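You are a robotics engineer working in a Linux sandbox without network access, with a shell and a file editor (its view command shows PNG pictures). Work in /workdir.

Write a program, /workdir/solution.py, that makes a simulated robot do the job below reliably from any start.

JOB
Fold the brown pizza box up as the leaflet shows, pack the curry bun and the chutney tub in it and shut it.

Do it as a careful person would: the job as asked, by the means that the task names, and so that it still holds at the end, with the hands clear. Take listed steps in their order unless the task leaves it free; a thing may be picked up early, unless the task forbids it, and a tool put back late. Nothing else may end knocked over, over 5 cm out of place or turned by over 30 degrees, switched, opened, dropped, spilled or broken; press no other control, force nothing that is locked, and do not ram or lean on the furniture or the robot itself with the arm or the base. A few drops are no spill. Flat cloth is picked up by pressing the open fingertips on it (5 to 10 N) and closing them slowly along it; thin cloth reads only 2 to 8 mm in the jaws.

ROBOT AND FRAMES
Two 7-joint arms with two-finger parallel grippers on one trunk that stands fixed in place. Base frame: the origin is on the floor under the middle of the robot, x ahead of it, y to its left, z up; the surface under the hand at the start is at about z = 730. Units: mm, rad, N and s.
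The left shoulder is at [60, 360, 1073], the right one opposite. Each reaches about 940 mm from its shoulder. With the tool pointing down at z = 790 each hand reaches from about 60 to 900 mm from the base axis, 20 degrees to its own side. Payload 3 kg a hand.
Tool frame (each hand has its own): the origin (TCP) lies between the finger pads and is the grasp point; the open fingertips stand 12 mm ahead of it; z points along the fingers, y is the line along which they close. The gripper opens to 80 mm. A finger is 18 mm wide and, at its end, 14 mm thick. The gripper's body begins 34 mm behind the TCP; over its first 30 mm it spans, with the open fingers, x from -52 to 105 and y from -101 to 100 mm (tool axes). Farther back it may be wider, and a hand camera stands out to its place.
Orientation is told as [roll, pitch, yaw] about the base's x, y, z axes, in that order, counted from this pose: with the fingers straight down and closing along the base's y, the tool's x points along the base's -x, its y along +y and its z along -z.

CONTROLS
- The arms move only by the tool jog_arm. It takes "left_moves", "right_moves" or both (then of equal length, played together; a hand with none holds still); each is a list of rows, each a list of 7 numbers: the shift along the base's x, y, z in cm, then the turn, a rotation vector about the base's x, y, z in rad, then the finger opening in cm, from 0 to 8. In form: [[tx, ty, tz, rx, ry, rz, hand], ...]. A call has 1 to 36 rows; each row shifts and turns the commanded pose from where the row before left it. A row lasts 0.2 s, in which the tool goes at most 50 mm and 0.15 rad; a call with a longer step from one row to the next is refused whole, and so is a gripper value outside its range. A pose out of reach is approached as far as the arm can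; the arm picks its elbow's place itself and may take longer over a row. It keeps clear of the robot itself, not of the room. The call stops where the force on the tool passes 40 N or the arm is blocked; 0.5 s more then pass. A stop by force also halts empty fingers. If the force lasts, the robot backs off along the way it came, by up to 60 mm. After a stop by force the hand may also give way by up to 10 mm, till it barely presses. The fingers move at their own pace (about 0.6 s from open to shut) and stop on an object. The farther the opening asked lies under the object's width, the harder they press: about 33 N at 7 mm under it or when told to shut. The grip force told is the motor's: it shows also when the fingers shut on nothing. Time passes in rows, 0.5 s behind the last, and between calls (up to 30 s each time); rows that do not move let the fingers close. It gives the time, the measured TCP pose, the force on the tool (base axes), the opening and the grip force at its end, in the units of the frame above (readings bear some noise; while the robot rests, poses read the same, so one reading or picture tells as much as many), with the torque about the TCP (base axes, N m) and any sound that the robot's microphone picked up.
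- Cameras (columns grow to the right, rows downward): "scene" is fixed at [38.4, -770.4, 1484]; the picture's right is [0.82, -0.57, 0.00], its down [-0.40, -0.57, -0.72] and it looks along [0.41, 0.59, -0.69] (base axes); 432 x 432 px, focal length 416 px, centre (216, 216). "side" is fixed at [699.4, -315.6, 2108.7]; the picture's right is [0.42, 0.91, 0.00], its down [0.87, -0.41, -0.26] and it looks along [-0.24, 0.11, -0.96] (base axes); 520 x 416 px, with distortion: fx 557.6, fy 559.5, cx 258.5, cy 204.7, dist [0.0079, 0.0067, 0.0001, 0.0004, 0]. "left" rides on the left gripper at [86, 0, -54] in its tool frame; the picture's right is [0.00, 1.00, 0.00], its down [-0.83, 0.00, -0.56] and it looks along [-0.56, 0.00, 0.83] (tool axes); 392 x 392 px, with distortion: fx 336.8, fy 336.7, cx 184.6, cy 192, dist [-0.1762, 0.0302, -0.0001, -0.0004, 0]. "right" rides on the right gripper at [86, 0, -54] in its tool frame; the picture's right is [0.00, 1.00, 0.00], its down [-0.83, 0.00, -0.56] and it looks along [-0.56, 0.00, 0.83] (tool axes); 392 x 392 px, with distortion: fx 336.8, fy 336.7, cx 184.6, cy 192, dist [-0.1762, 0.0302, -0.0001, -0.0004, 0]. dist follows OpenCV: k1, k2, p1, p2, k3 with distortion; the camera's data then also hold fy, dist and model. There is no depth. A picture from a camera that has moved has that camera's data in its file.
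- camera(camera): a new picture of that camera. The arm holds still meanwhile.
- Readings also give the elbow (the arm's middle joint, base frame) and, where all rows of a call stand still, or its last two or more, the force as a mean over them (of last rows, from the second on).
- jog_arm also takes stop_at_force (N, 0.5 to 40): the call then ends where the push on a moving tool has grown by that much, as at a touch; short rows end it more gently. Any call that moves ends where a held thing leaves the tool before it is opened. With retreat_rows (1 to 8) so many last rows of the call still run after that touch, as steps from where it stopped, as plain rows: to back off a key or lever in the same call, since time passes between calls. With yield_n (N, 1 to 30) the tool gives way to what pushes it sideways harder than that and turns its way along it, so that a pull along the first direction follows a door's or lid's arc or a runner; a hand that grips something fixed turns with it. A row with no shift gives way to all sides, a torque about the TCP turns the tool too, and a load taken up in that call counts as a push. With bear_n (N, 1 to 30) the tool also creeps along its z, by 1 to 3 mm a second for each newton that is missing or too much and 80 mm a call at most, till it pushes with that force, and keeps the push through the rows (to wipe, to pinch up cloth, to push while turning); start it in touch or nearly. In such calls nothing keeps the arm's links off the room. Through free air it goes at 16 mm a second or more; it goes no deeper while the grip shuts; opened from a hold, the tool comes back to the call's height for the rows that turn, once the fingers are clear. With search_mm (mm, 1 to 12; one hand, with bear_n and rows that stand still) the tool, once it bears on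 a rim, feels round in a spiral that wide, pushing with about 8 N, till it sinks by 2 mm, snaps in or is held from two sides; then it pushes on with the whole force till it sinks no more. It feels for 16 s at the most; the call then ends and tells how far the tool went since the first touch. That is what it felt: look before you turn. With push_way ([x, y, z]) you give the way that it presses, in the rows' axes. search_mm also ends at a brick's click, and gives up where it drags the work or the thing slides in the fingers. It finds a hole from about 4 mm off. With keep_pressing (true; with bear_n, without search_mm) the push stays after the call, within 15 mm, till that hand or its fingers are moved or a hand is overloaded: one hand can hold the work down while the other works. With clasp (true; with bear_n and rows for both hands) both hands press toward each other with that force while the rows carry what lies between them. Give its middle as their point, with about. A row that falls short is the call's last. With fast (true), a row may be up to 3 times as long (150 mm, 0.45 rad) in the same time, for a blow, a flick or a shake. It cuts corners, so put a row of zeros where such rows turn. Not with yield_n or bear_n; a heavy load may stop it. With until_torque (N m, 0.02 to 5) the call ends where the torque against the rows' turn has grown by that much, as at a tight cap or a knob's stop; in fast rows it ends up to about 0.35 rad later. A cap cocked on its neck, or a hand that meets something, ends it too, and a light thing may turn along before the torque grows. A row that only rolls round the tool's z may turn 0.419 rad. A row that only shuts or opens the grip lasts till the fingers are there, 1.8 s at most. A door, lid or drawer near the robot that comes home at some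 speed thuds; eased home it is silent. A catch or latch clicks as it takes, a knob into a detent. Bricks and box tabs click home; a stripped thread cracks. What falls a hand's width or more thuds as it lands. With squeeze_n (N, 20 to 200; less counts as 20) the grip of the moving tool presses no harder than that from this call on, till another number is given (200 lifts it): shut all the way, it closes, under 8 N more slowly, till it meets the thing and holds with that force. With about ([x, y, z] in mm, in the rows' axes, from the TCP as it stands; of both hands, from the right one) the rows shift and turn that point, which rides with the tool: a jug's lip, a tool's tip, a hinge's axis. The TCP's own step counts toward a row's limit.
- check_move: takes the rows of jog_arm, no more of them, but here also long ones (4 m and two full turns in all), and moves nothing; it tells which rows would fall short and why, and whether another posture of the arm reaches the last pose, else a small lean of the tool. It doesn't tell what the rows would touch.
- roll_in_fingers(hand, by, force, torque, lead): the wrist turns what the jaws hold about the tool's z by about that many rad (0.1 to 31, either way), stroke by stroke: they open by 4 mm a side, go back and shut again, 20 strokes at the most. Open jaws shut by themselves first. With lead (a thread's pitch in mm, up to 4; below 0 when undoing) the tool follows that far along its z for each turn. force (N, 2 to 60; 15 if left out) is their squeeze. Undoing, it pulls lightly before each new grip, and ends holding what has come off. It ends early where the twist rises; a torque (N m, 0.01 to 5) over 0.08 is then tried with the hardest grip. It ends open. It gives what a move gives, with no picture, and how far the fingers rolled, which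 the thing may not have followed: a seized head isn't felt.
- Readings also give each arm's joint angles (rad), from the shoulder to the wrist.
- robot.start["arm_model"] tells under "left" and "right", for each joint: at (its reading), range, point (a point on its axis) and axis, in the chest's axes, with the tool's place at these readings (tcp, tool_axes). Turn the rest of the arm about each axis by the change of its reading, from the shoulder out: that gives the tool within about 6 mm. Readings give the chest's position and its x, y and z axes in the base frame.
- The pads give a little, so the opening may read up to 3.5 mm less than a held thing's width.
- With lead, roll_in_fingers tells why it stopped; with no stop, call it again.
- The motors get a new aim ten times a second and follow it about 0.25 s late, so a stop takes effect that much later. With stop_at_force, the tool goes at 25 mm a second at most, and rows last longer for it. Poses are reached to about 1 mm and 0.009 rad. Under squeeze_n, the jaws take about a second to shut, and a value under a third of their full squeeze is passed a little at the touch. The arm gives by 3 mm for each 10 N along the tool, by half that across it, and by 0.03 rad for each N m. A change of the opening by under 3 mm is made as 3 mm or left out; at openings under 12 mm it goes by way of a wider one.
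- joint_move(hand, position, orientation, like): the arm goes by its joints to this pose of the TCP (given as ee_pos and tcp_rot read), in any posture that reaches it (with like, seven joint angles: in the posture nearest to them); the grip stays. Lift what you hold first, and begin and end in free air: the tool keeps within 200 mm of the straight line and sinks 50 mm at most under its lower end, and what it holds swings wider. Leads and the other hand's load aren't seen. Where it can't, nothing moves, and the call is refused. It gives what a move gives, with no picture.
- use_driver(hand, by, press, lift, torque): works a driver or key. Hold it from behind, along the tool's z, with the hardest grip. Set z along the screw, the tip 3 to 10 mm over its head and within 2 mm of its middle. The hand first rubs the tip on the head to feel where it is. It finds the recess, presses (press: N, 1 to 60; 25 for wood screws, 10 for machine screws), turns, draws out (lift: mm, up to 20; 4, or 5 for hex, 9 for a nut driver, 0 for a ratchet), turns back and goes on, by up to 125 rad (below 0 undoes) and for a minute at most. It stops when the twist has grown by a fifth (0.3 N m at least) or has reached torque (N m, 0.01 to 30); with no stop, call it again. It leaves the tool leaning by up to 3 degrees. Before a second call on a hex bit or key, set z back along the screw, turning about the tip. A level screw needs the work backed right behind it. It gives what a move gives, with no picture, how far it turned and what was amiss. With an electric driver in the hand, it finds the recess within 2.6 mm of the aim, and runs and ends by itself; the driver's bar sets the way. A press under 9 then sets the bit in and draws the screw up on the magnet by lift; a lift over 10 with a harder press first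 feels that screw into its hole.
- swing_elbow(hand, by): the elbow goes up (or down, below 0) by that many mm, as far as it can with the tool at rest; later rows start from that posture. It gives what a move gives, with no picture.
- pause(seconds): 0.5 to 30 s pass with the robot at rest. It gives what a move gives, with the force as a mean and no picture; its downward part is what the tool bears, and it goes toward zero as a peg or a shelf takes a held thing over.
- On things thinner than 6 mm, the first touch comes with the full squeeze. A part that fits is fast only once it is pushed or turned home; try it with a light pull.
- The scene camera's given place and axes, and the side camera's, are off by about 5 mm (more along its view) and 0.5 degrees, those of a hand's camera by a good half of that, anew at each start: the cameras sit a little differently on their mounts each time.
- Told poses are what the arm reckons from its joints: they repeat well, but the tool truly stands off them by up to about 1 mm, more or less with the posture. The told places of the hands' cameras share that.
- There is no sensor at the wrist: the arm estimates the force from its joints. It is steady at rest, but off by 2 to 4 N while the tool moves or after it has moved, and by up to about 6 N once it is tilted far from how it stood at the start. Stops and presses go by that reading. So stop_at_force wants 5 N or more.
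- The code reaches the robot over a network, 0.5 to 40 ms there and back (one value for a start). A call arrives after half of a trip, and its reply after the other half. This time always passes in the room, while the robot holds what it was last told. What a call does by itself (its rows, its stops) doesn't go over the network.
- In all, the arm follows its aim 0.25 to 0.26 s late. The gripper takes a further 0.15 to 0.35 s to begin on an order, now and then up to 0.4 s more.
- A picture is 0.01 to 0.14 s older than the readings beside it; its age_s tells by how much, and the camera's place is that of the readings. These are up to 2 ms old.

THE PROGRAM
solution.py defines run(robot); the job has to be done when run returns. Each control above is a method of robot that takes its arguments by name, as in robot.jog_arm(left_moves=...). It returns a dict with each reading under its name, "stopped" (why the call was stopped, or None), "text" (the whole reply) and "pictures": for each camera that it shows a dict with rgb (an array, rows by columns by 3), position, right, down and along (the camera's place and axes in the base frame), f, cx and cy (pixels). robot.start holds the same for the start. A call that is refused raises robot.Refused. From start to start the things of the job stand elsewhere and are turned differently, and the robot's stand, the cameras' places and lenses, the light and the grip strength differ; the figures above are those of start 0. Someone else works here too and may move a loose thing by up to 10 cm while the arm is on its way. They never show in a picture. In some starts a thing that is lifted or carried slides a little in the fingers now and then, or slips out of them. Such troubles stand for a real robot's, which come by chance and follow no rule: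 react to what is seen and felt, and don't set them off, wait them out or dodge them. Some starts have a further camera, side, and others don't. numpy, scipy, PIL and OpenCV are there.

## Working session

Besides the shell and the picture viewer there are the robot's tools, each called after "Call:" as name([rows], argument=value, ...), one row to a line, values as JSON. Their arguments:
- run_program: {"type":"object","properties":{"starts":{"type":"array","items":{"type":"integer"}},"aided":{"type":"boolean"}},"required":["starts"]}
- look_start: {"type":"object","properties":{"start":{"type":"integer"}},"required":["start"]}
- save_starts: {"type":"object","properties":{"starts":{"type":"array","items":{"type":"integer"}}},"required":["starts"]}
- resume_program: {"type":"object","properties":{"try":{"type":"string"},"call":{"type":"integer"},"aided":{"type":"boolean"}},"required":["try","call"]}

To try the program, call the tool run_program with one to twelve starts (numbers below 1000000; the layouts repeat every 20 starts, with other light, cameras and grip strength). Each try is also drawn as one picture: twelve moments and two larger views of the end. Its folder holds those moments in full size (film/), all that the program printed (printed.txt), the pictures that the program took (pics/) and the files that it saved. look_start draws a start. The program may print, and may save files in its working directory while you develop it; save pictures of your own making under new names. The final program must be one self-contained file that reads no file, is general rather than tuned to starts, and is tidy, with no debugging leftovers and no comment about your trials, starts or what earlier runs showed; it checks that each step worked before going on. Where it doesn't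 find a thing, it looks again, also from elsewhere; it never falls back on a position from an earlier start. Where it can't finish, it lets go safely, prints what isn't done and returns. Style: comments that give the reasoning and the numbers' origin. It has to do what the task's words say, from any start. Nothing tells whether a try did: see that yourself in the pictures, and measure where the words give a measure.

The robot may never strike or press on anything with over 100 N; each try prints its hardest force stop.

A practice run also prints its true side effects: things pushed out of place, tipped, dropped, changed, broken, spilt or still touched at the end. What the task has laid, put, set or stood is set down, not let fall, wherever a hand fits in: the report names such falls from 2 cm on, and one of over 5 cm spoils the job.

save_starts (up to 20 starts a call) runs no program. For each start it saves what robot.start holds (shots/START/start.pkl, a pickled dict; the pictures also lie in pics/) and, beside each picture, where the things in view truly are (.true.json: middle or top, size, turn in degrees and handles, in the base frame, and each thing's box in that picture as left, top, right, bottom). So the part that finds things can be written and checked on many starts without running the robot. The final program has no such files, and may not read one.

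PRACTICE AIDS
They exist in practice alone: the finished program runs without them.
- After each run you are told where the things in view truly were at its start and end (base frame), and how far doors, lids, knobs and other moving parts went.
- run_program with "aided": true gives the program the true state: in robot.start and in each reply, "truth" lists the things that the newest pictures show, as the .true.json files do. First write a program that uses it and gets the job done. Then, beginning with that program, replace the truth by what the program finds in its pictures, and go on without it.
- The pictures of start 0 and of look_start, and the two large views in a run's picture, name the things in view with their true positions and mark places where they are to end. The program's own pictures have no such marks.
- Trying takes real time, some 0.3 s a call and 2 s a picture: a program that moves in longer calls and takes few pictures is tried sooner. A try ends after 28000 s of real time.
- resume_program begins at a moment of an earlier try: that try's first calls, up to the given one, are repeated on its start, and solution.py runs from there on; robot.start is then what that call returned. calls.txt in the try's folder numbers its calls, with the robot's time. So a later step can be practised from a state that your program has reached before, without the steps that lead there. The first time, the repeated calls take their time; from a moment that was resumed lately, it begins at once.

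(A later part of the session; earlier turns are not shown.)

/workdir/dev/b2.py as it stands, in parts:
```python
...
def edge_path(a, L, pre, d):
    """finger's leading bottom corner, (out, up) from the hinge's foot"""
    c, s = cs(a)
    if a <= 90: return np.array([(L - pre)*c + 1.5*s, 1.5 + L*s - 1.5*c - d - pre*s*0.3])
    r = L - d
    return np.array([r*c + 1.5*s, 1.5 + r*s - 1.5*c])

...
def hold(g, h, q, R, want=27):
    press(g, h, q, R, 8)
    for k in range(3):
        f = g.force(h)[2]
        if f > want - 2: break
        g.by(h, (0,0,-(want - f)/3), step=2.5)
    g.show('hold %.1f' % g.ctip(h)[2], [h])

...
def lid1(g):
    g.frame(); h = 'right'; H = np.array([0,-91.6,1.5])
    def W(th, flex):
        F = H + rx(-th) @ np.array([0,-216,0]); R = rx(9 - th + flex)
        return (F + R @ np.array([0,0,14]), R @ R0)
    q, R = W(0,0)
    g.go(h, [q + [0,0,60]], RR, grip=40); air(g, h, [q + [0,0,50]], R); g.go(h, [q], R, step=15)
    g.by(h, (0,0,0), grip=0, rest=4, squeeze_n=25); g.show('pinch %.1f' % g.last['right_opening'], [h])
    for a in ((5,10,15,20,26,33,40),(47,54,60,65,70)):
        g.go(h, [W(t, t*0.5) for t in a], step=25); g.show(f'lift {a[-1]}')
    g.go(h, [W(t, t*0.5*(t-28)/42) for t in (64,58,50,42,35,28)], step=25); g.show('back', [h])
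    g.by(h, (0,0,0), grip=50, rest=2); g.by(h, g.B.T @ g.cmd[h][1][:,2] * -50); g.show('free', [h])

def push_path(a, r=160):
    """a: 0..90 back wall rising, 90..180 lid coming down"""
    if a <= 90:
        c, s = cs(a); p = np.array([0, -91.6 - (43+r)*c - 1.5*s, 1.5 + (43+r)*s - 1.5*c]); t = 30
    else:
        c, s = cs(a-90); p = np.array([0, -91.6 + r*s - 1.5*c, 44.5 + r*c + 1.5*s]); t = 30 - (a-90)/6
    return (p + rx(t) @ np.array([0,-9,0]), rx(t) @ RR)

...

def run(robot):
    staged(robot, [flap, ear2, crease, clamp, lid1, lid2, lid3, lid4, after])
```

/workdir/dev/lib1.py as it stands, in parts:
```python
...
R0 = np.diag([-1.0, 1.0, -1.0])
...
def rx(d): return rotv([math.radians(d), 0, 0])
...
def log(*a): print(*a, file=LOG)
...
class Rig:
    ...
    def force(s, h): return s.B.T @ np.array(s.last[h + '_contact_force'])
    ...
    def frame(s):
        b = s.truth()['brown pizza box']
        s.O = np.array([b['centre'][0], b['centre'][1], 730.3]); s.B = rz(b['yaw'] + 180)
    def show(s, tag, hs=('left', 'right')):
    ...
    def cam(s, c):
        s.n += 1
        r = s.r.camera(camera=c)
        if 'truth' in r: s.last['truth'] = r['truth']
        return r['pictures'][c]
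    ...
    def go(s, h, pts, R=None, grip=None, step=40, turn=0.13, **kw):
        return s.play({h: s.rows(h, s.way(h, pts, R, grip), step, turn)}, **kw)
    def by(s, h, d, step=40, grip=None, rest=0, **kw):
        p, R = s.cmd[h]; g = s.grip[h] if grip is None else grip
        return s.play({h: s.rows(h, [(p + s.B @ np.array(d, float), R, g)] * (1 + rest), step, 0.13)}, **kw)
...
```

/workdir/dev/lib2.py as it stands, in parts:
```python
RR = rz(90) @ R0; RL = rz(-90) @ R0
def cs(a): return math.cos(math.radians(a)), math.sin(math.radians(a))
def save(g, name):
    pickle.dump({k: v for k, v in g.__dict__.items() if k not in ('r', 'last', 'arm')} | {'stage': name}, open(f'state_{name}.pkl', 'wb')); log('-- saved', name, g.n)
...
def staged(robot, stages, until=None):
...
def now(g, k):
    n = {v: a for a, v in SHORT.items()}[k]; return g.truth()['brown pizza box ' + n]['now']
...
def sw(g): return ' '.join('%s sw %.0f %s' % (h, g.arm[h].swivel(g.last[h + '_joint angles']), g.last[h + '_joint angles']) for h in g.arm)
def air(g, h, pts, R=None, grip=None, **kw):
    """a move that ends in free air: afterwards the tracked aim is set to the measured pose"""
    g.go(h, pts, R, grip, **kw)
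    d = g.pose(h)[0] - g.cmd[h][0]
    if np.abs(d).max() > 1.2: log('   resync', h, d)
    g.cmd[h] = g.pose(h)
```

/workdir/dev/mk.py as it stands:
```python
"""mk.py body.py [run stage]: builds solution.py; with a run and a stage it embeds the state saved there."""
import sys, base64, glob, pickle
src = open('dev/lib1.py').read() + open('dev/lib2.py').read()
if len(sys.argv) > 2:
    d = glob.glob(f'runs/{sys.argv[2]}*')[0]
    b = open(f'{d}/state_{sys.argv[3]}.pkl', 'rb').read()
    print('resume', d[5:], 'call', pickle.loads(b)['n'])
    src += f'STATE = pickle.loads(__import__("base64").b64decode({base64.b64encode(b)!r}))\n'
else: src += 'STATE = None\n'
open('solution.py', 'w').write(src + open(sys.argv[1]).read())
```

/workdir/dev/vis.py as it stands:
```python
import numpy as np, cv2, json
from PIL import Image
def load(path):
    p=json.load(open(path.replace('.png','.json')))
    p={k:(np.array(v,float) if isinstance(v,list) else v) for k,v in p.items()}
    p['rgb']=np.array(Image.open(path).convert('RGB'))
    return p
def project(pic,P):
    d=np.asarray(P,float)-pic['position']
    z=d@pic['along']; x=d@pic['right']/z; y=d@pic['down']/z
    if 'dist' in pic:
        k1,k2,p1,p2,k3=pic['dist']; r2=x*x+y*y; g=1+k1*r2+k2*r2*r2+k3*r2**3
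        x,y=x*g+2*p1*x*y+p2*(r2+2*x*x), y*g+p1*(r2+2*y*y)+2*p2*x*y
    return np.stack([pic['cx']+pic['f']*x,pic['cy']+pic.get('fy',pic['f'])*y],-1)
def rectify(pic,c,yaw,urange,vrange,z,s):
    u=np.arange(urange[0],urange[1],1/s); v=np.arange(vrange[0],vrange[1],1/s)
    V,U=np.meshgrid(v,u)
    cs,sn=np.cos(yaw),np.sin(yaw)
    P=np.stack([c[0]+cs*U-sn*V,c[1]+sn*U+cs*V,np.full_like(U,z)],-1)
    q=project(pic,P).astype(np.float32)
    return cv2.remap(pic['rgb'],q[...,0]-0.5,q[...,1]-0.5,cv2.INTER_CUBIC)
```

View /workdir/tmp/a.png

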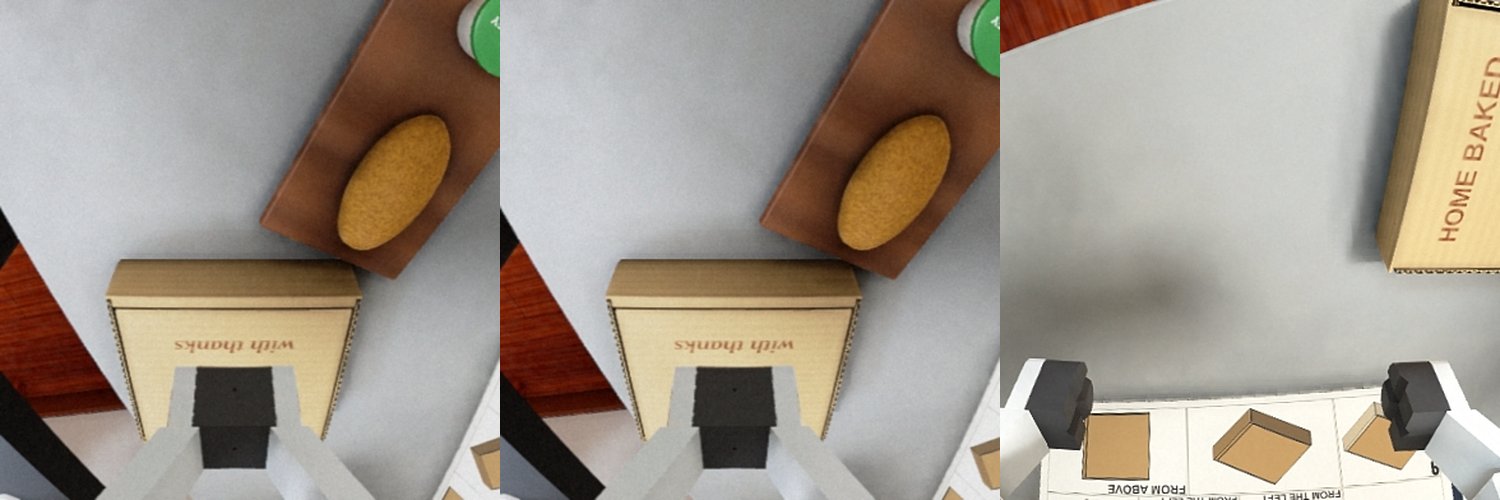

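```bash
cd /workdir && ls shots/0 shots/0/pics && cat > tmp/mos.py <<'E'
import sys; sys.path.insert(0,'dev')
from vis import *
import glob
W=Image.new('RGB',(5*390,4*270))
for k in range(20):
    out=None
    for c in ('scene','side','left','right'):
        f=glob.glob(f'shots/{k}/pics/*_{c}.png')
        if not f: continue
        p=load(f[0])
        X,Y=np.meshgrid(np.linspace(950,140,270),np.linspace(500,-670,390),indexing='ij')
        P=np.stack([X,Y,np.full_like(X,731)],-1)
        d=P-p['position']; z=d@p['along']; r=np.hypot(d@p['right'],d@p['down'])/z
        q=project(p,P).astype(np.float32); h,w=p['rgb'].shape[:2]
        ok=(z>0)&(r<1.1)&(q[...,0]>0)&(q[...,0]<w-1)&(q[...,1]>0)&(q[...,1]<h*(0.72 if c in('left','right') else 1)-1)
        im=cv2.remap(p['rgb'],q[...,0],q[...,1],cv2.INTER_LINEAR)
        if out is None: out=np.zeros_like(im)
        out[ok]=im[ok]
    for x in (300,400): out[int((950-x)/3),::6]=(0,255,255)
    cv2.putText(out,str(k),(4,22),0,0.8,(0,255,0),2)
    W.paste(Image.fromarray(out),((k%5)*390,(k//5)*270))
W.save('tmp/a.png')
E
python3 tmp/mos.py
```

```text
shots/0:
pics
start.pkl

shots/0/pics:
000_left.json
000_left.png
000_left.true.json
000_right.json
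000_right.png
000_right.true.json
000_scene.json
000_scene.png
000_scene.true.json
000_side.json
000_side.png
000_side.true.json
```

View /workdir/tmp/a.png

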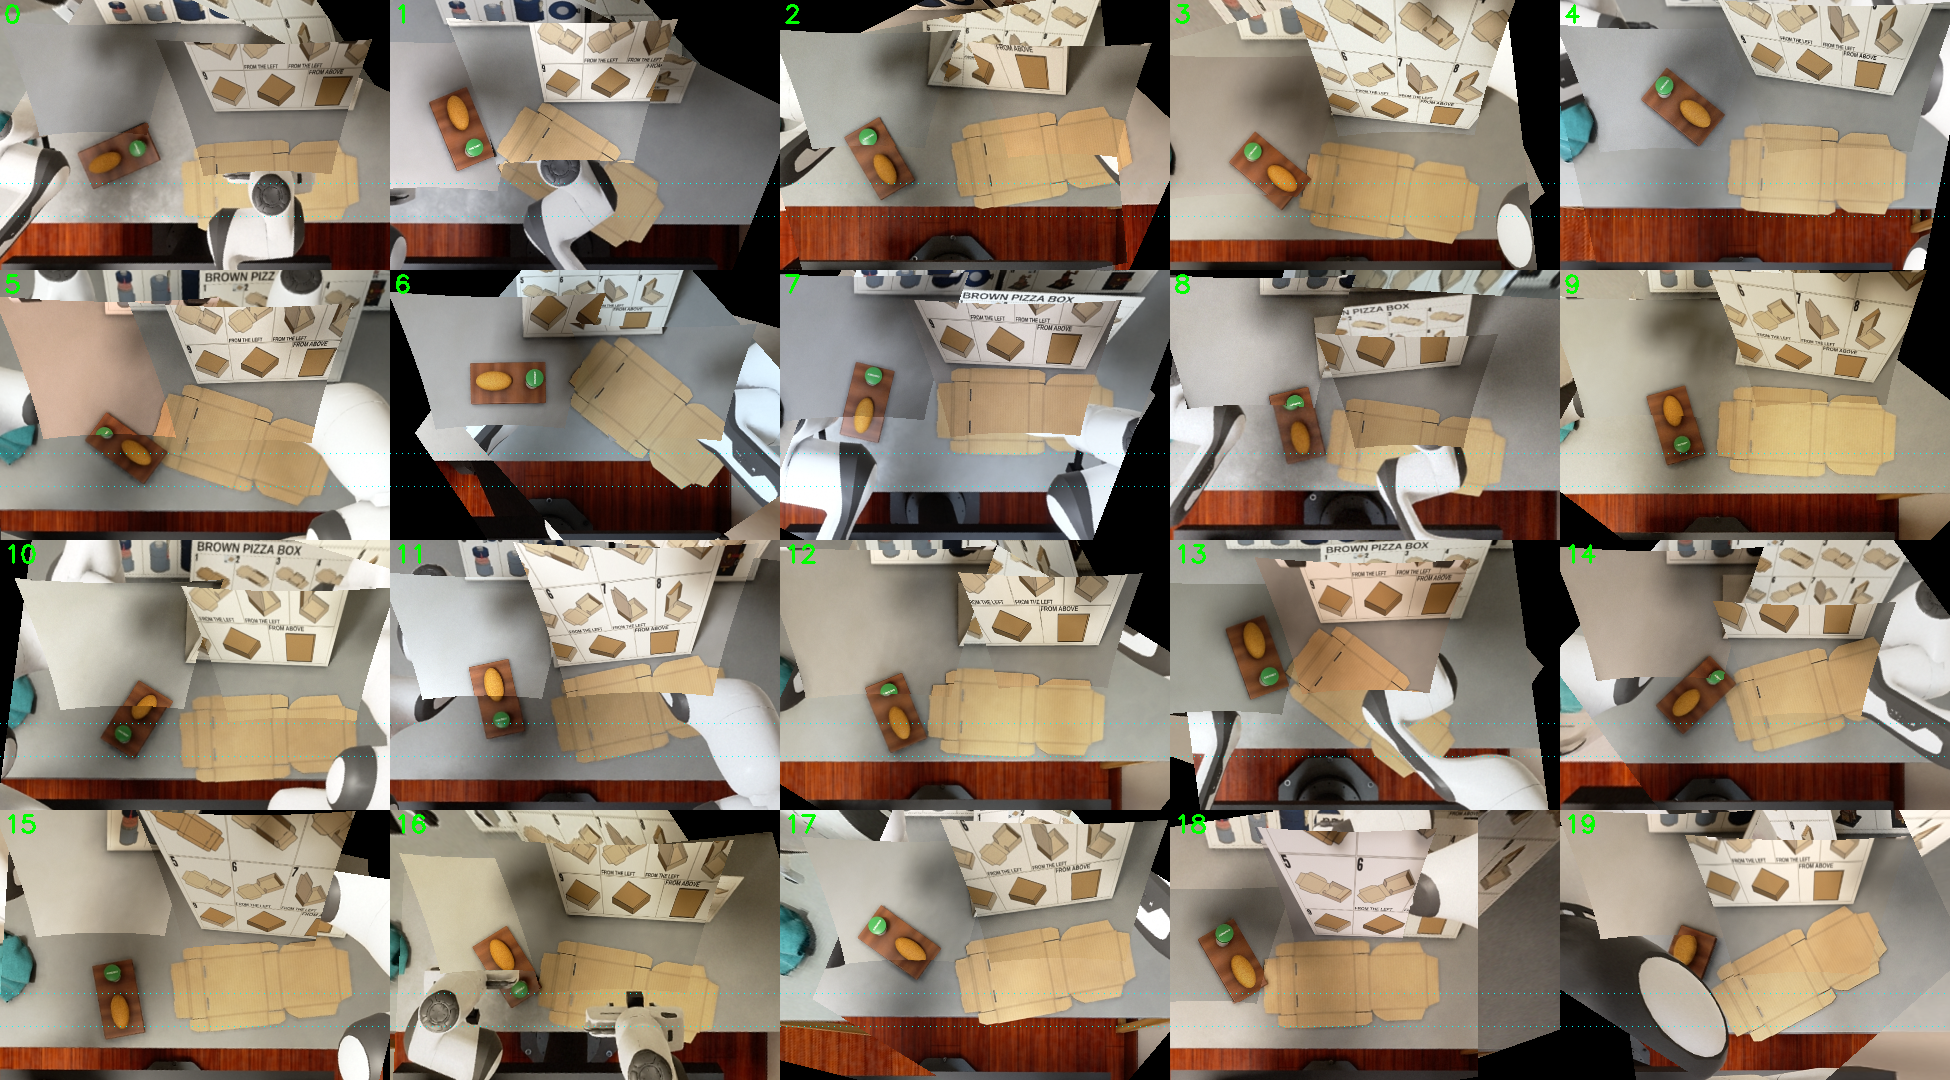

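```bash
cd /workdir && python3 - <<'E'
s=open('dev/b2.py').read()
j=s.index('def run(')
s=s[:j]+'''def creep(g):
    g.frame(); h = 'right'
    g.go('right', [(0,-340,70)], RR, grip=0)
    g.go('left', [(0,-185,75)], RL); hold(g, 'left', (0,-185), RL); g.frame()
    def P(q): return np.array([0, -307.5 - q[0] - 9, q[1]])
    air(g, h, [P((20,26))])
    def fold(top, w, t):
        g.go(h, [P(edge_path(a,34,0,8)) for a in range(70,top+1,10)] + ([P((-25,w))] if w is not None else []), step=6); 
        if t: g.last = g.r.pause(seconds=t); g.n += 1
        a = now(g,'fl'); f = g.force(h)
        g.go(h, [P(edge_path(a,34,0,8)) for a in range(top,80,-15)] + [P((20,26))], step=15); log(top, w, t, 'at', a, f, 'rest', now(g,'fl'))
    fold(130, None, 0); fold(130, None, 25); fold(160, None, 0); fold(160, None, 25); fold(160, 4, 0); fold(160, 4, 25)
    g.last = g.r.pause(seconds=20); g.n += 1; log('later', now(g,'fl'))
    g.go(h, [P((20,70))]); g.go('left', [(0,-185,75),(0,55,75)], RL)

def run(robot):
    staged(robot, [crease, creep])
'''
open('dev/b2.py','w').write(s)
E
python3 dev/mk.py dev/b2.py 043 crease
```

```text
resume 043_start4 call 232
```

Call:
resume_program(try="043_start4", call=232, aided=true)

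```text
start 4: the program ran to its end; ended at 550 s after 26 calls; force stops 0; side effects: none; picture: runs/049_start4/film.png
truly, at the start (base frame, mm): brown pizza box middle [441.0, -192.0, 731.0], turned 177.0 degrees; curry bun middle [603.0, 105.0, 757.0], turned 141.0 degrees; brown pizza box inside top [441.0, -194.0, 733.0], turned 177.0 degrees; chutney tub middle [672.0, 191.0, 756.0], turned 141.0 degrees; serving board middle [628.0, 136.0, 736.0], turned 141.0 degrees; pizza box leaflet middle [787.0, -308.0, 863.0], turned -98.0 degrees; brown pizza box left back ear middle [543.0, -310.0, 731.0], turned to 0.0 degrees (shut 90.0, open 0.0); brown pizza box left lid wing middle [528.0, -421.0, 731.0], turned to 0.0 degrees (shut 90.0, open 0.0); brown pizza box back wall middle [435.0, -305.0, 731.0], turned to -0.0 degrees (shut 90.0, open 0.0); brown pizza box lid middle [430.0, -413.0, 731.0], turned to 0.0 degrees (shut 90.0, open 0.0); brown pizza box left side middle [549.0, -198.0, 731.0], turned to 0.0 degrees (shut 90.0, open 0.0); brown pizza box inner wall middle [449.0, -30.0, 731.0], turned to 0.0 degrees (shut 90.0, open 0.0); brown pizza box left front ear middle [554.0, -82.0, 731.0], turned to -0.0 degrees (shut 90.0, open 0.0); brown pizza box wall top middle [448.0, -54.0, 731.0], turned to -0.0 degrees (shut 90.0, open 0.0); teal t-shirt middle [571.0, 490.0, 752.0], its own corners (two of the hem, then the upper outer ends) [[521.0, 467.0, 733.0], [576.0, 496.0, 732.0], [604.0, 428.0, 731.0], [528.0, 605.0, 731.0]], the middle of its top edge [617.0, 525.0, 732.0], 22% lying open; brown pizza box lid flap middle [424.0, -517.0, 731.0], turned to 0.0 degrees (shut 90.0, open 0.0)
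truly, at the end (base frame, mm): brown pizza box middle [471.0, -126.0, 732.0], turned 175.0 degrees; curry bun middle [603.0, 105.0, 757.0], turned 141.0 degrees; brown pizza box inside top [471.0, -128.0, 733.0], turned 175.0 degrees; chutney tub middle [672.0, 191.0, 756.0], turned 141.0 degrees; brown pizza box wall top middle [478.0, -38.0, 775.0], turned to 81.1 degrees (shut 90.0, open 0.0); brown pizza box inner wall middle [478.0, -42.0, 754.0], turned to 97.8 degrees (shut 90.0, open 0.0); brown pizza box lid flap middle [446.0, -429.0, 748.0], turned to 103.6 degrees (shut 90.0, open 0.0); brown pizza box front wall middle [478.0, -35.0, 753.0], turned to 89.4 degrees (shut 90.0, open 0.0); brown pizza box left side middle [558.0, -133.0, 753.0], turned to 88.5 degrees (shut 90.0, open 0.0); brown pizza box right side middle [384.0, -119.0, 753.0], turned to 88.5 degrees (shut 90.0, open 0.0); brown pizza box lid middle [453.0, -347.0, 731.0], turned to 0.0 degrees (shut 90.0, open 0.0); brown pizza box right lid wing middle [372.0, -343.0, 748.0], turned to 92.3 degrees (shut 90.0, open 0.0); brown pizza box left lid wing middle [535.0, -356.0, 748.0], turned to 89.5 degrees (shut 90.0, open 0.0); brown pizza box left back ear middle [527.0, -215.0, 754.0], turned to 98.9 degrees (shut 90.0, open 0.0); brown pizza box right back ear middle [401.0, -211.0, 754.0], turned to 85.3 degrees (shut 90.0, open 0.0); brown pizza box back wall middle [462.0, -239.0, 732.0], turned to -0.0 degrees (shut 90.0, open 0.0)
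truly, parts that move: brown pizza box left back ear turns from 90 (shut) to 0 (open) degrees: 0 at the start, 0 to 99 on the way, 98.9 at the end; brown pizza box left lid wing turns from 90 (shut) to 0 (open) degrees: 0 at the start, 0 to 89.6 on the way, 89.5 at the end; brown pizza box back wall turns from 90 (shut) to 0 (open) degrees: -0 at the start, -0.1 to -0 on the way, -0 at the end; brown pizza box lid turns from 90 (shut) to 0 (open) degrees: 0 at the start, 0 to 0.1 on the way, 0 at the end; brown pizza box left side turns from 90 (shut) to 0 (open) degrees: 0 at the start, 0 to 88.5 on the way, 88.5 at the end; brown pizza box inner wall turns from 90 (shut) to 0 (open) degrees: 0 at the start, 0 to 97.9 on the way, 97.8 at the end; brown pizza box left front ear turns from 90 (shut) to 0 (open) degrees: -0 at the start, -0 to -0 on the way, -0 at the end; brown pizza box wall top turns from 90 (shut) to 0 (open) degrees: -0 at the start, -0 to 81.1 on the way, 81.1 at the end
```

```bash
cd /workdir && ./lg
```

```text
/workdir/runs/049_start4
[239] hold -12.7: L[   1.5 -186.7    2.5] F[-5.8  7.9 25.1] box[ 1.2 -1.9  1.7] 0/0 Rw=92
130 None 0 at 128.6 [ 0.4 -2.6  1. ] rest 81.2
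130 None 25 at 128.1 [-0.4 -2.2 -0.1] rest 81.2
160 None 0 at 156.1 [ 1.8 -1.7  3.4] rest 84.2
160 None 25 at 157.3 [ 2.2 -2.   2.2] rest 93.3
160 4 0 at 172.0 [ 2.  -0.   5.2] rest 96.3
160 4 25 at 172.0 [0.9 0.5 4.2] rest 103.6
later 103.6
-- saved creep 258
```

```bash
cd /workdir && python3 - <<'E'
s=open('dev/b2.py').read()
j=s.index('def run(')
s=s[:j]+'''def base(g):
    hold(g, 'left', (0,55), RL, 15)

def raise1(g):
    g.frame(); h = 'right'; a = now(g,'bw') + now(g,'lid') - 4
    q, R = push_path(a)
    g.go(h, [q + [0,-50,90]], R, grip=0); air(g, h, [q + [0,-45,0]], R); g.go(h, [q], step=20)
    g.go(h, [push_path(t) for t in np.linspace(a+3,102,12)], step=25); g.show('102', [h])
    g.last = g.r.pause(seconds=15); g.n += 1
    g.go(h, [push_path(t) for t in np.linspace(95,35,8)], step=25); g.show('back', [h])
    g.go('left', [(0,55,80),(0,130,80)], RL); g.show('off', [])

def shut(g):
    g.frame(); h = 'right'
    air(g, 'left', [(0,125,70)], rx(-40) @ RL, grip=0); g.go('left', [(0,98,43.5)], step=8); g.show('stop', ['left']); a = 35
    for a1 in (70,100,120,135,150,160):
        g.go(h, [push_path(t, np.interp(t,(90,150),(160,115))) for t in np.linspace(a+3,a1,4)], step=15); g.show(f'{a1}', [h]); a = a1
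    g.go('left', [(0,140,55)]); g.show('left off', [])
    for t in (165,169,172,176,180,182):
        g.go(h, [push_path(t,115)], step=2); g.show(f'{t}', [h])
    g.by(h, (0,0,15), step=5); g.show('off'); g.by(h, (0,0,65), step=10); g.show('off')
    g.last = g.r.pause(seconds=15); g.n += 1; g.show('later'); g.cam('left')

def run(robot):
    staged(robot, [creep, base, lid1, raise1, shut])
'''
open('dev/b2.py','w').write(s)
E
python3 dev/mk.py dev/b2.py 049 creep
```

```text
resume 049_start4 call 258
```

Call:
resume_program(try="049_start4", call=258, aided=true)

```text
start 4: the program ran to its end; ended at 623 s after 31 calls; force stops 1, the hardest at 40 N; side effects: bun box lid is still touched; picture: runs/050_start4/film.png
truly, at the start (base frame, mm): brown pizza box middle [441.0, -192.0, 731.0], turned 177.0 degrees; curry bun middle [603.0, 105.0, 757.0], turned 141.0 degrees; brown pizza box inside top [441.0, -194.0, 733.0], turned 177.0 degrees; chutney tub middle [672.0, 191.0, 756.0], turned 141.0 degrees; serving board middle [628.0, 136.0, 736.0], turned 141.0 degrees; pizza box leaflet middle [787.0, -308.0, 863.0], turned -98.0 degrees; brown pizza box left back ear middle [543.0, -310.0, 731.0], turned to 0.0 degrees (shut 90.0, open 0.0); brown pizza box left lid wing middle [528.0, -421.0, 731.0], turned to 0.0 degrees (shut 90.0, open 0.0); brown pizza box back wall middle [435.0, -305.0, 731.0], turned to -0.0 degrees (shut 90.0, open 0.0); brown pizza box lid middle [430.0, -413.0, 731.0], turned to 0.0 degrees (shut 90.0, open 0.0); brown pizza box left side middle [549.0, -198.0, 731.0], turned to 0.0 degrees (shut 90.0, open 0.0); brown pizza box inner wall middle [449.0, -30.0, 731.0], turned to 0.0 degrees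 (shut 90.0, open 0.0); brown pizza box left front ear middle [554.0, -82.0, 731.0], turned to -0.0 degrees (shut 90.0, open 0.0); brown pizza box wall top middle [448.0, -54.0, 731.0], turned to -0.0 degrees (shut 90.0, open 0.0); teal t-shirt middle [571.0, 490.0, 752.0], its own corners (two of the hem, then the upper outer ends) [[521.0, 467.0, 733.0], [576.0, 496.0, 732.0], [604.0, 428.0, 731.0], [528.0, 605.0, 731.0]], the middle of its top edge [617.0, 525.0, 732.0], 22% lying open; brown pizza box lid flap middle [424.0, -517.0, 731.0], turned to 0.0 degrees (shut 90.0, open 0.0)
truly, at the end (base frame, mm): brown pizza box middle [471.0, -120.0, 731.0], turned 175.0 degrees; curry bun middle [603.0, 105.0, 757.0], turned 141.0 degrees; brown pizza box inside top [471.0, -122.0, 733.0], turned 175.0 degrees; chutney tub middle [672.0, 191.0, 756.0], turned 141.0 degrees; brown pizza box lid middle [470.0, -126.0, 790.0], turned to 78.8 degrees (shut 90.0, open 0.0); brown pizza box wall top middle [479.0, -32.0, 775.0], turned to 81.2 degrees (shut 90.0, open 0.0); brown pizza box front wall middle [479.0, -29.0, 753.0], turned to 89.4 degrees (shut 90.0, open 0.0); brown pizza box inner wall middle [479.0, -36.0, 754.0], turned to 97.7 degrees (shut 90.0, open 0.0); brown pizza box left lid wing middle [553.0, -128.0, 775.0], turned to 89.4 degrees (shut 90.0, open 0.0); brown pizza box right lid wing middle [390.0, -113.0, 775.0], turned to 92.3 degrees (shut 90.0, open 0.0); brown pizza box left side middle [557.0, -129.0, 753.0], turned to 88.6 degrees (shut 90.0, open 0.0); brown pizza box right side middle [384.0, -112.0, 753.0], turned to 88.6 degrees (shut 90.0, open 0.0); brown pizza box back wall middle [462.0, -211.0, 753.0], turned to 90.5 degrees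 (shut 90.0, open 0.0); brown pizza box left back ear middle [525.0, -211.0, 753.0], turned to 98.7 degrees (shut 90.0, open 0.0); brown pizza box right back ear middle [400.0, -202.0, 753.0], turned to 90.0 degrees (shut 90.0, open 0.0); serving board middle [628.0, 136.0, 736.0], turned 141.0 degrees
truly, parts that move: brown pizza box left back ear turns from 90 (shut) to 0 (open) degrees: 0 at the start, 0 to 99 on the way, 98.7 at the end; brown pizza box left lid wing turns from 90 (shut) to 0 (open) degrees: 0 at the start, 0 to 89.6 on the way, 89.4 at the end; brown pizza box back wall turns from 90 (shut) to 0 (open) degrees: -0 at the start, -0.1 to 90.7 on the way, 90.5 at the end; brown pizza box lid turns from 90 (shut) to 0 (open) degrees: 0 at the start, -1 to 78.8 on the way, 78.8 at the end; brown pizza box left side turns from 90 (shut) to 0 (open) degrees: 0 at the start, 0 to 88.6 on the way, 88.6 at the end; brown pizza box inner wall turns from 90 (shut) to 0 (open) degrees: 0 at the start, 0 to 97.9 on the way, 97.7 at the end; brown pizza box left front ear turns from 90 (shut) to 0 (open) degrees: -0 at the start, -0 to -0 on the way, -0 at the end; brown pizza box wall top turns from 90 (shut) to 0 (open) degrees: -0 at the start, -0 to 81.2 on the way, 81.2 at the end
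```

```bash
cd /workdir && ./lg
```

```text
/workdir/runs/050_start4
[260] hold -5.0: L[ 0.4 54.7  2.8] F[-3.   4.7 17.6] fl=104
-- saved base 260
[264] pinch 2.9: R[   0.3 -310.3   15.7] F[ 0.3 -3.1  0.7] fl=81
[265] lift 40: L[ 0.7 53.9  2.7] F[-1.9  2.5 17.3] R[   0.1 -254.3  154. ] F[-0.9  0.  -3. ] bw=30 lid=13 fl=58
[266] lift 70: L[ 0.8 53.5  2.8] F[-1.   0.  16.5] R[  -0.1 -159.3  217.6] F[-2.3 -0.1 -3.7] box[ 1.2 -1.9  1.7] 0/0 Rbe=87 bw=62 lid=10 fl=44
[267] back: R[   0.4 -278.3  117.2] F[ 0.7 -3.9  0.8] box[ 1.2 -1.9  0.7] 0/0 Rbe=86 bw=27 lid=2 fl=81
[269] free: R[   0.3 -261.3  163.2] F[-0.2 -0.4 -1.6] box[ 0.2 -2.   0.7] 0/0 bw=18 lid=-1
-- saved lid1 269
[273] 102: R[ -0.2 -67.6 196.6] F[-0.7 -1.8 -0.6] Rbe=90 bw=91 lid=11
[275] back: R[  -0.3 -266.5  112. ] F[ 0.6 -0.6  0.3] Rbe=86 bw=42 lid=0
[276] off:
-- saved raise1 276
[278] stop: L[-0.1 97.8 44. ] F[-1.   1.3 -3.4]
[279] 70: R[   0.1 -169.9  186.8] F[-0.7 -1.8 -1.4] box[0.6 4.1 0.7] 0/0 Rbe=87 bw=67 lid=3
[280] 100: R[  0.1 -74.5 190.6] F[ 0.4 -1.6  0.5] box[0.6 4.1 2.7] 0/1 Rbe=90 bw=90 lid=7
[281] 120: R[ -0.3 -33.  160.1] F[ 0.5 -2.7  0.1] box[-0.1  1.  12.7] 0/7 lid=24
[282] 135: R[ -0.4 -11.7 131.2] F[ 0.2 -1.5  0.4] box[-0.3  3.   7.7] 0/4 lid=43
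[283] 150: R[ -0.   -1.4 100.6] F[-0.  -0.6  1.3] box[0.6 5.1 0.7] 0/0 lid=58
[284] 160: R[-0.3  6.4 82.4] F[ 0.6 -2.4  0.6] box[-0.3  4.   0.7] 0/0 lid=68
[285] left off: box[0.5 6.1 0.7] 0/0
[286] 165: R[ 0.4 10.7 73. ] F[-0.9 -0.5  0.5] box[0.4 7.1 0.7] 0/0 lid=74
[287] 169: R[ 0.1 11.7 66.7] F[ 1.2 -2.6  5.8] box[0.5 6.1 0.7] 0/0 lid=78
[288] 172: R[ 0.4 12.2 66.1] F[-0.6 -7.1 18.6] box[0.4 7.1 0.7] 0/0 fl=80
[289] at: L[ -1.  140.1  55.4] F[-0.   1.3 -2.2] R[ 0.  12.3 65.1] F[-0.1 -0.6  2.9] box[-0.6  7.   0.7] 0/0 fl=75 STOP stopped in row 3 (right hand): the force on the tool passed its limit 
FAIL shut stop
```

```bash
cd /workdir && python3 - <<'E'
s=open('dev/b2.py').read()
j=s.index('def raise1(')
s=s[:j]+'''def lift(g):
    g.frame(); h = 'right'; H = np.array([0,-91.6,1.5])
    def W(th): return (H + rx(-th) @ np.array([81.8,-170,12]), rx(15 - th*0.8) @ RR)
    q, R = W(0)
    air(g, h, [q + [0,-13,50]], R, grip=30); g.go(h, [q], R, step=15)
    g.by(h, (0,0,0), grip=0, rest=4, squeeze_n=20); g.show('pinch %.1f' % g.last['right_opening'], [h])
    for a in ((5,10,15,20,26,33,40),(47,54,60,65,70)):
        g.go(h, [W(t) for t in a], step=25); g.show(f'lift {a[-1]}', [h])
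    g.go(h, [W(t) for t in (64,58,50,42,35,28,22)], step=25); g.show('back', [h])
    g.by(h, (0,0,0), grip=30, rest=2); g.by(h, g.B.T @ g.cmd[h][1][:,2] * -50); g.show('free', [h])

'''+s[j:].replace('base, lid1,','base, lift,').replace("    g.last = g.r.pause(seconds=15); g.n += 1\n    g.go(h, [push_path(t) for t in np.linspace(95","    g.go(h, [push_path(t) for t in np.linspace(95")
open('dev/b2.py','w').write(s)
E
python3 dev/mk.py dev/b2.py 049 creep
```

```text
resume 049_start4 call 258
```

Call:
resume_program(try="049_start4", call=258, aided=true)

```text
start 4: the program ran to its end; ended at 623 s after 35 calls; force stops 0; side effects: bun box lid is still touched; picture: runs/051_start4/film.png
truly, at the start (base frame, mm): brown pizza box middle [441.0, -192.0, 731.0], turned 177.0 degrees; curry bun middle [603.0, 105.0, 757.0], turned 141.0 degrees; brown pizza box inside top [441.0, -194.0, 733.0], turned 177.0 degrees; chutney tub middle [672.0, 191.0, 756.0], turned 141.0 degrees; serving board middle [628.0, 136.0, 736.0], turned 141.0 degrees; pizza box leaflet middle [787.0, -308.0, 863.0], turned -98.0 degrees; brown pizza box left back ear middle [543.0, -310.0, 731.0], turned to 0.0 degrees (shut 90.0, open 0.0); brown pizza box left lid wing middle [528.0, -421.0, 731.0], turned to 0.0 degrees (shut 90.0, open 0.0); brown pizza box back wall middle [435.0, -305.0, 731.0], turned to -0.0 degrees (shut 90.0, open 0.0); brown pizza box lid middle [430.0, -413.0, 731.0], turned to 0.0 degrees (shut 90.0, open 0.0); brown pizza box left side middle [549.0, -198.0, 731.0], turned to 0.0 degrees (shut 90.0, open 0.0); brown pizza box inner wall middle [449.0, -30.0, 731.0], turned to 0.0 degrees (shut 90.0, open 0.0); brown pizza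 box left front ear middle [554.0, -82.0, 731.0], turned to -0.0 degrees (shut 90.0, open 0.0); brown pizza box wall top middle [448.0, -54.0, 731.0], turned to -0.0 degrees (shut 90.0, open 0.0); teal t-shirt middle [571.0, 490.0, 752.0], its own corners (two of the hem, then the upper outer ends) [[521.0, 467.0, 733.0], [576.0, 496.0, 732.0], [604.0, 428.0, 731.0], [528.0, 605.0, 731.0]], the middle of its top edge [617.0, 525.0, 732.0], 22% lying open; brown pizza box lid flap middle [424.0, -517.0, 731.0], turned to 0.0 degrees (shut 90.0, open 0.0)
truly, at the end (base frame, mm): brown pizza box middle [474.0, -107.0, 731.0], turned 175.0 degrees; curry bun middle [603.0, 105.0, 757.0], turned 141.0 degrees; chutney tub middle [672.0, 191.0, 756.0], turned 141.0 degrees; brown pizza box lid middle [471.0, -136.0, 825.0], turned to 63.7 degrees (shut 90.0, open 0.0); brown pizza box wall top middle [481.0, -19.0, 775.0], turned to 81.2 degrees (shut 90.0, open 0.0); brown pizza box lid flap middle [478.0, -60.0, 860.0], turned to 103.3 degrees (shut 90.0, open 0.0); brown pizza box front wall middle [482.0, -16.0, 753.0], turned to 89.4 degrees (shut 90.0, open 0.0); brown pizza box right lid wing middle [391.0, -117.0, 813.0], turned to 91.9 degrees (shut 90.0, open 0.0); brown pizza box left lid wing middle [554.0, -131.0, 813.0], turned to 89.6 degrees (shut 90.0, open 0.0); brown pizza box right side middle [387.0, -100.0, 753.0], turned to 89.2 degrees (shut 90.0, open 0.0); brown pizza box left side middle [560.0, -115.0, 753.0], turned to 89.6 degrees (shut 90.0, open 0.0); brown pizza box back wall middle [466.0, -202.0, 753.0], turned to 80.1 degrees (shut 90.0, open 0.0); brown pizza box right back ear middle [404.0, -190.0, 753.0], turned to 88.7 degrees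 (shut 90.0, open 0.0); brown pizza box left back ear middle [528.0, -201.0, 753.0], turned to 89.6 degrees (shut 90.0, open 0.0); serving board middle [628.0, 136.0, 736.0], turned 141.0 degrees; pizza box leaflet middle [787.0, -308.0, 863.0], turned -98.0 degrees
truly, parts that move: brown pizza box left back ear turns from 90 (shut) to 0 (open) degrees: 0 at the start, 0 to 89.6 on the way, 89.6 at the end; brown pizza box left lid wing turns from 90 (shut) to 0 (open) degrees: 0 at the start, 0 to 90.4 on the way, 89.6 at the end; brown pizza box back wall turns from 90 (shut) to 0 (open) degrees: -0 at the start, -0 to 90.6 on the way, 80.1 at the end; brown pizza box lid turns from 90 (shut) to 0 (open) degrees: 0 at the start, -0.9 to 91.9 on the way, 63.7 at the end; brown pizza box left side turns from 90 (shut) to 0 (open) degrees: 0 at the start, 0 to 89.7 on the way, 89.6 at the end; brown pizza box inner wall turns from 90 (shut) to 0 (open) degrees: 0 at the start, 0 to 0 on the way, 0 at the end; brown pizza box left front ear turns from 90 (shut) to 0 (open) degrees: -0 at the start, -0 to -0 on the way, -0 at the end; brown pizza box wall top turns from 90 (shut) to 0 (open) degrees: -0 at the start, -0 to 81.2 on the way, 81.2 at the end
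```

```bash
cd /workdir && ./lg
```

```text
/workdir/runs/051_start4
[260] hold -5.0: L[ 0.4 54.7  2.8] F[-3.   4.7 17.6] fl=104
-- saved base 260
[263] pinch 2.6: R[  82.3 -262.8   14. ] F[ 1.8 -0.7  0.8]
[264] lift 40: R[  81.9 -214.5  120.4] F[-0.8 -0.1 -2.7] bw=36 lid=4
[265] lift 70: R[  81.9 -140.   165.9] F[ 0.2 -1.3 -4. ] box[ 0.2 -2.   2.7] 0/1 bw=67 lid=2
[266] back: R[  82.3 -244.8   78.7] F[-0.6  0.3  1. ] box[ 0.2 -2.   0.7] 0/0 bw=18 lid=6
[268] free: R[  81.3 -243.7  126.5] F[ 0.6 -0.4 -1. ] box[ 0.2 -2.   0.7] 0/0 bw=20 lid=-1
-- saved lift 268
[272] 102: R[  0.5 -67.6 196.9] F[-0.  -1.9 -0.1] bw=91 lid=12
[273] back: R[   0.3 -266.1  112.5] F[-1.  -1.1  0.1] bw=36 lid=0
[274] off: box[-0.2  2.   0.7] 0/0
-- saved raise1 274
[276] stop: L[-0.2 98.  43.3] F[-0.7  0.6 -2.6]
[277] 70: R[   0.4 -169.4  187.4] F[ 0.3 -1.4 -1.3] box[0.6 4.1 1.7] 0/0 bw=66 lid=4
[278] 100: R[  0.  -74.2 191.4] F[-0.  -2.  -0.6] box[0.7 3.1 4.7] 0/2 bw=89 lid=7
[279] 120: R[  0.4 -32.2 161.2] F[ 0.6 -1.6  0.5] box[ 1.   0.1 13.7] 0/8 bw=91 lid=24
[280] 135: R[  0.3 -11.9 132. ] F[-0.5 -1.4  0.5] box[0.8 2.1 7.7] 0/4 lid=42
[281] 150: R[  0.   -0.8 100.4] F[ 0.7 -1.7 -0.3] box[0.6 4.1 1.7] 0/0 lid=58
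[282] 160: R[ 0.6  7.9 83.1] F[-0.9 -1.5  0.4] box[1.6 4.2 0.7] 0/0 lid=68
[283] left off: box[1.6 4.2 0.7] 0/0
[284] 165: R[ 0.8 11.1 73. ] F[-0.2 -1.5  1.5] box[1.5 6.2 0.7] 0/0 lid=74
[285] 169: R[ 0.4 12.8 65.7] F[ 0.1 -0.8  0. ] box[1.5 6.2 0.7] 0/0 lid=79
[286] 172: R[ 0.2 14.4 60.2] F[-0.2 -1.7  1.7] box[1.5 6.2 0.7] 0/0 lid=82
[287] 176: R[ 0.7 15.1 52.4] F[1.2 0.1 0.5] box[1.6 5.2 0.7] 0/0 lid=87
[288] 180: R[ 0.7 15.1 44.5] F[ 0.4 -0.8  3. ] box[1.6 5.2 0.7] 0/0 lid=92
[289] 182: R[ 0.6 15.2 43.8] F[-0.5 -1.4 11.5] box[1.6 5.2 0.7] 0/0 Ls=90
[290] off: L[ -0.3 140.3  55. ] F[-0.3  0.8 -2. ] R[-0.6 15.  54.8] F[ 0.3 -0.7  0.6] box[0.5 6.1 0.7] 0/0 bw=89 lid=87
[291] off: L[ -0.2 140.3  55. ] F[-0.2  0.7 -1.7] R[  0.1  15.  119.5] F[ 0.1 -1.  -0.3] box[ 1.3 19.2  0.7] 0/0 bw=80 lid=64
[292] later: L[ -0.2 140.3  55. ] F[-0.3  0.9 -1.7] R[  0.1  15.2 119.7] F[-0.  -0.8 -0.2] box[ 1.3 19.2  0.7] 0/0
-- saved shut 293
```

```bash
cd /workdir && python3 - <<'E'
s=open('dev/b2.py').read()
j=s.index('def run(')
s=s[:j]+'''def lean_path(a, r, t):
    """open hand closing along v: the front finger on the lid's outer face"""
    if a <= 90:
        c, s = cs(a); p = np.array([0, -91.6 - (43+r)*c - 1.5*s, 1.5 + (43+r)*s - 1.5*c])
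    else:
        c, s = cs(a-90); p = np.array([0, -91.6 + r*s - 1.5*c, 44.5 + r*c + 1.5*s])
    y = 54 if 180 - a > t else 40
    return (p - rx(t) @ np.array([0,y,0]), rx(t) @ R0)

def dwell(g):
    g.frame(); h = 'right'; a = now(g,'bw') + now(g,'lid') - 4
    q, R = push_path(a)
    g.go(h, [q + [0,-50,90]], R, grip=0); air(g, h, [q + [0,-45,0]], R); g.go(h, [q], step=20)
    g.go(h, [push_path(t) for t in np.linspace(a+3,103,12)], step=25); g.show('103', [h])
    g.last = g.r.pause(seconds=30); g.n += 1
    g.go(h, [push_path(t) for t in np.linspace(95,35,8)] + [(push_path(35)[0] + [0,-30,0], R)], step=25); g.show('back', [h])
    g.go('left', [(0,55,80),(0,150,150)], RL); g.show('off', [])

def shut2(g):
    g.frame(); h = 'right'; RS = rx(-60) @ RR
    g.go('left', [(0,170,130)], R0, grip=0); g.go('left', [(0,170,130)], RR)
    air(g, 'left', [(0,125,70)], RS, grip=0); g.go('left', [(0,97,45)], step=8); g.show('stop', ['left']); a = 35; log(sw(g))
    q, R = lean_path(a,160,30)
    air(g, h, [q + [0,-25,0]], R, grip=80)
    for a1 in (70,100,120,135,150,160,165):
        g.go(h, [lean_path(t, np.interp(t,(110,145),(160,87)), np.interp(t,(130,160),(30,20))) for t in np.linspace(a+3,a1,4)], step=15) if a1 < 160 else g.go(h, [top(-20, a1-90)], step=4)
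        g.show(f'{a1}', [h]); a = a1
    g.cam('left')

def top(v, a):
    return (np.array([0, v, 46 + (v + 91.6)*math.tan(math.radians(90-a))]) - rx(20) @ np.array([0,40,0]), rx(20) @ R0)

def shut3(g):
    h = 'right'
    g.go(h, [top(-17, 76)], step=1.5); g.show('76', [h])
    g.go('left', [(0,112,45),(0,112,56.5)], step=8); g.cam('left')
    for v in (95,90,86,83):
        g.go('left', [(0,v,56.5)], step=3); g.show(f'flap {v}')
    for a in (79,82):
        g.go(h, [top(-17,a)], step=1); g.show(f'{a}')
    g.go('left', [(0,125,58)], step=5); g.show('left off', [])
    for a in (86,90,94):
        g.go(h, [top(-17,a)], step=1); g.show(f'{a}', [h])
        if np.linalg.norm(g.force(h)) > 15: break
    g.cam('left')
    g.by(h, (0,-4,15), step=5); g.show('off'); g.by(h, (0,0,65), step=10)
    g.last = g.r.pause(seconds=10); g.n += 1; g.show('later', []); g.cam('left')

def run(robot):
    staged(robot, [crease, base, lid1, dwell, shut2, shut3])
'''
s=s.replace("W(t, t*0.5) for t in a","W(t, t*0.75) for t in a").replace("W(t, t*0.5*(t-28)/42)","W(t, 12 + (t*0.75-12)*(t-28)/42)")
s=s.replace("def base(g):\n","def base(g):\n    g.frame()\n")
open('dev/b2.py','w').write(s)
E
python3 dev/mk.py dev/b2.py 043 crease
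```

```text
resume 043_start4 call 232
```

Call:
resume_program(try="043_start4", call=232, aided=true)

```text
start 4: the program ran to its end; ended at 537 s after 49 calls; force stops 0; side effects: none; picture: runs/052_start4/film.png
truly, at the start (base frame, mm): brown pizza box middle [441.0, -192.0, 731.0], turned 177.0 degrees; curry bun middle [603.0, 105.0, 757.0], turned 141.0 degrees; brown pizza box inside top [441.0, -194.0, 733.0], turned 177.0 degrees; chutney tub middle [672.0, 191.0, 756.0], turned 141.0 degrees; serving board middle [628.0, 136.0, 736.0], turned 141.0 degrees; pizza box leaflet middle [787.0, -308.0, 863.0], turned -98.0 degrees; brown pizza box left back ear middle [543.0, -310.0, 731.0], turned to 0.0 degrees (shut 90.0, open 0.0); brown pizza box left lid wing middle [528.0, -421.0, 731.0], turned to 0.0 degrees (shut 90.0, open 0.0); brown pizza box back wall middle [435.0, -305.0, 731.0], turned to -0.0 degrees (shut 90.0, open 0.0); brown pizza box lid middle [430.0, -413.0, 731.0], turned to 0.0 degrees (shut 90.0, open 0.0); brown pizza box left side middle [549.0, -198.0, 731.0], turned to 0.0 degrees (shut 90.0, open 0.0); brown pizza box inner wall middle [449.0, -30.0, 731.0], turned to 0.0 degrees (shut 90.0, open 0.0); brown pizza box left front ear middle [554.0, -82.0, 731.0], turned to -0.0 degrees (shut 90.0, open 0.0); brown pizza box wall top middle [448.0, -54.0, 731.0], turned to -0.0 degrees (shut 90.0, open 0.0); teal t-shirt middle [571.0, 490.0, 752.0], its own corners (two of the hem, then the upper outer ends) [[521.0, 467.0, 733.0], [576.0, 496.0, 732.0], [604.0, 428.0, 731.0], [528.0, 605.0, 731.0]], the middle of its top edge [617.0, 525.0, 732.0], 22% lying open; brown pizza box lid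 flap middle [424.0, -517.0, 731.0], turned to 0.0 degrees (shut 90.0, open 0.0)
truly, at the end (base frame, mm): brown pizza box middle [472.0, -125.0, 731.0], turned 175.0 degrees; curry bun middle [603.0, 105.0, 757.0], turned 141.0 degrees; brown pizza box inside top [472.0, -126.0, 733.0], turned 175.0 degrees; chutney tub middle [672.0, 191.0, 756.0], turned 141.0 degrees; brown pizza box wall top middle [480.0, -36.0, 775.0], turned to 81.0 degrees (shut 90.0, open 0.0); brown pizza box front wall middle [480.0, -33.0, 753.0], turned to 89.4 degrees (shut 90.0, open 0.0); brown pizza box inner wall middle [479.0, -40.0, 754.0], turned to 97.9 degrees (shut 90.0, open 0.0); brown pizza box lid flap middle [479.0, -44.0, 752.0], turned to 86.5 degrees (shut 90.0, open 0.0); brown pizza box right front ear middle [420.0, -31.0, 753.0], turned to 89.5 degrees (shut 90.0, open 0.0); brown pizza box lid middle [471.0, -131.0, 772.0], turned to 93.4 degrees (shut 90.0, open 0.0); brown pizza box back wall middle [464.0, -216.0, 753.0], turned to 88.5 degrees (shut 90.0, open 0.0); brown pizza box right back ear middle [402.0, -207.0, 753.0], turned to 89.4 degrees (shut 90.0, open 0.0); brown pizza box left back ear middle [527.0, -214.0, 753.0], turned to 98.2 degrees (shut 90.0, open 0.0); brown pizza box right lid wing middle [391.0, -121.0, 755.0], turned to 92.4 degrees (shut 90.0, open 0.0); brown pizza box left lid wing middle [553.0, -136.0, 755.0], turned to 89.5 degrees (shut 90.0, open 0.0); brown pizza box right side middle [385.0, -117.0, 753.0], turned to 89.4 degrees (shut 90.0, open 0.0)
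truly, parts that move: brown pizza box left back ear turns from 90 (shut) to 0 (open) degrees: 0 at the start, 0 to 99 on the way, 98.2 at the end; brown pizza box left lid wing turns from 90 (shut) to 0 (open) degrees: 0 at the start, 0 to 89.6 on the way, 89.5 at the end; brown pizza box back wall turns from 90 (shut) to 0 (open) degrees: -0 at the start, -0 to 90.6 on the way, 88.5 at the end; brown pizza box lid turns from 90 (shut) to 0 (open) degrees: 0 at the start, -0.7 to 93.4 on the way, 93.4 at the end; brown pizza box left side turns from 90 (shut) to 0 (open) degrees: 0 at the start, 0 to 89.7 on the way, 89.7 at the end; brown pizza box inner wall turns from 90 (shut) to 0 (open) degrees: 0 at the start, 0 to 97.9 on the way, 97.9 at the end; brown pizza box left front ear turns from 90 (shut) to 0 (open) degrees: -0 at the start, -0 to -0 on the way, -0 at the end; brown pizza box wall top turns from 90 (shut) to 0 (open) degrees: -0 at the start, -0 to 81.1 on the way, 81 at the end
```

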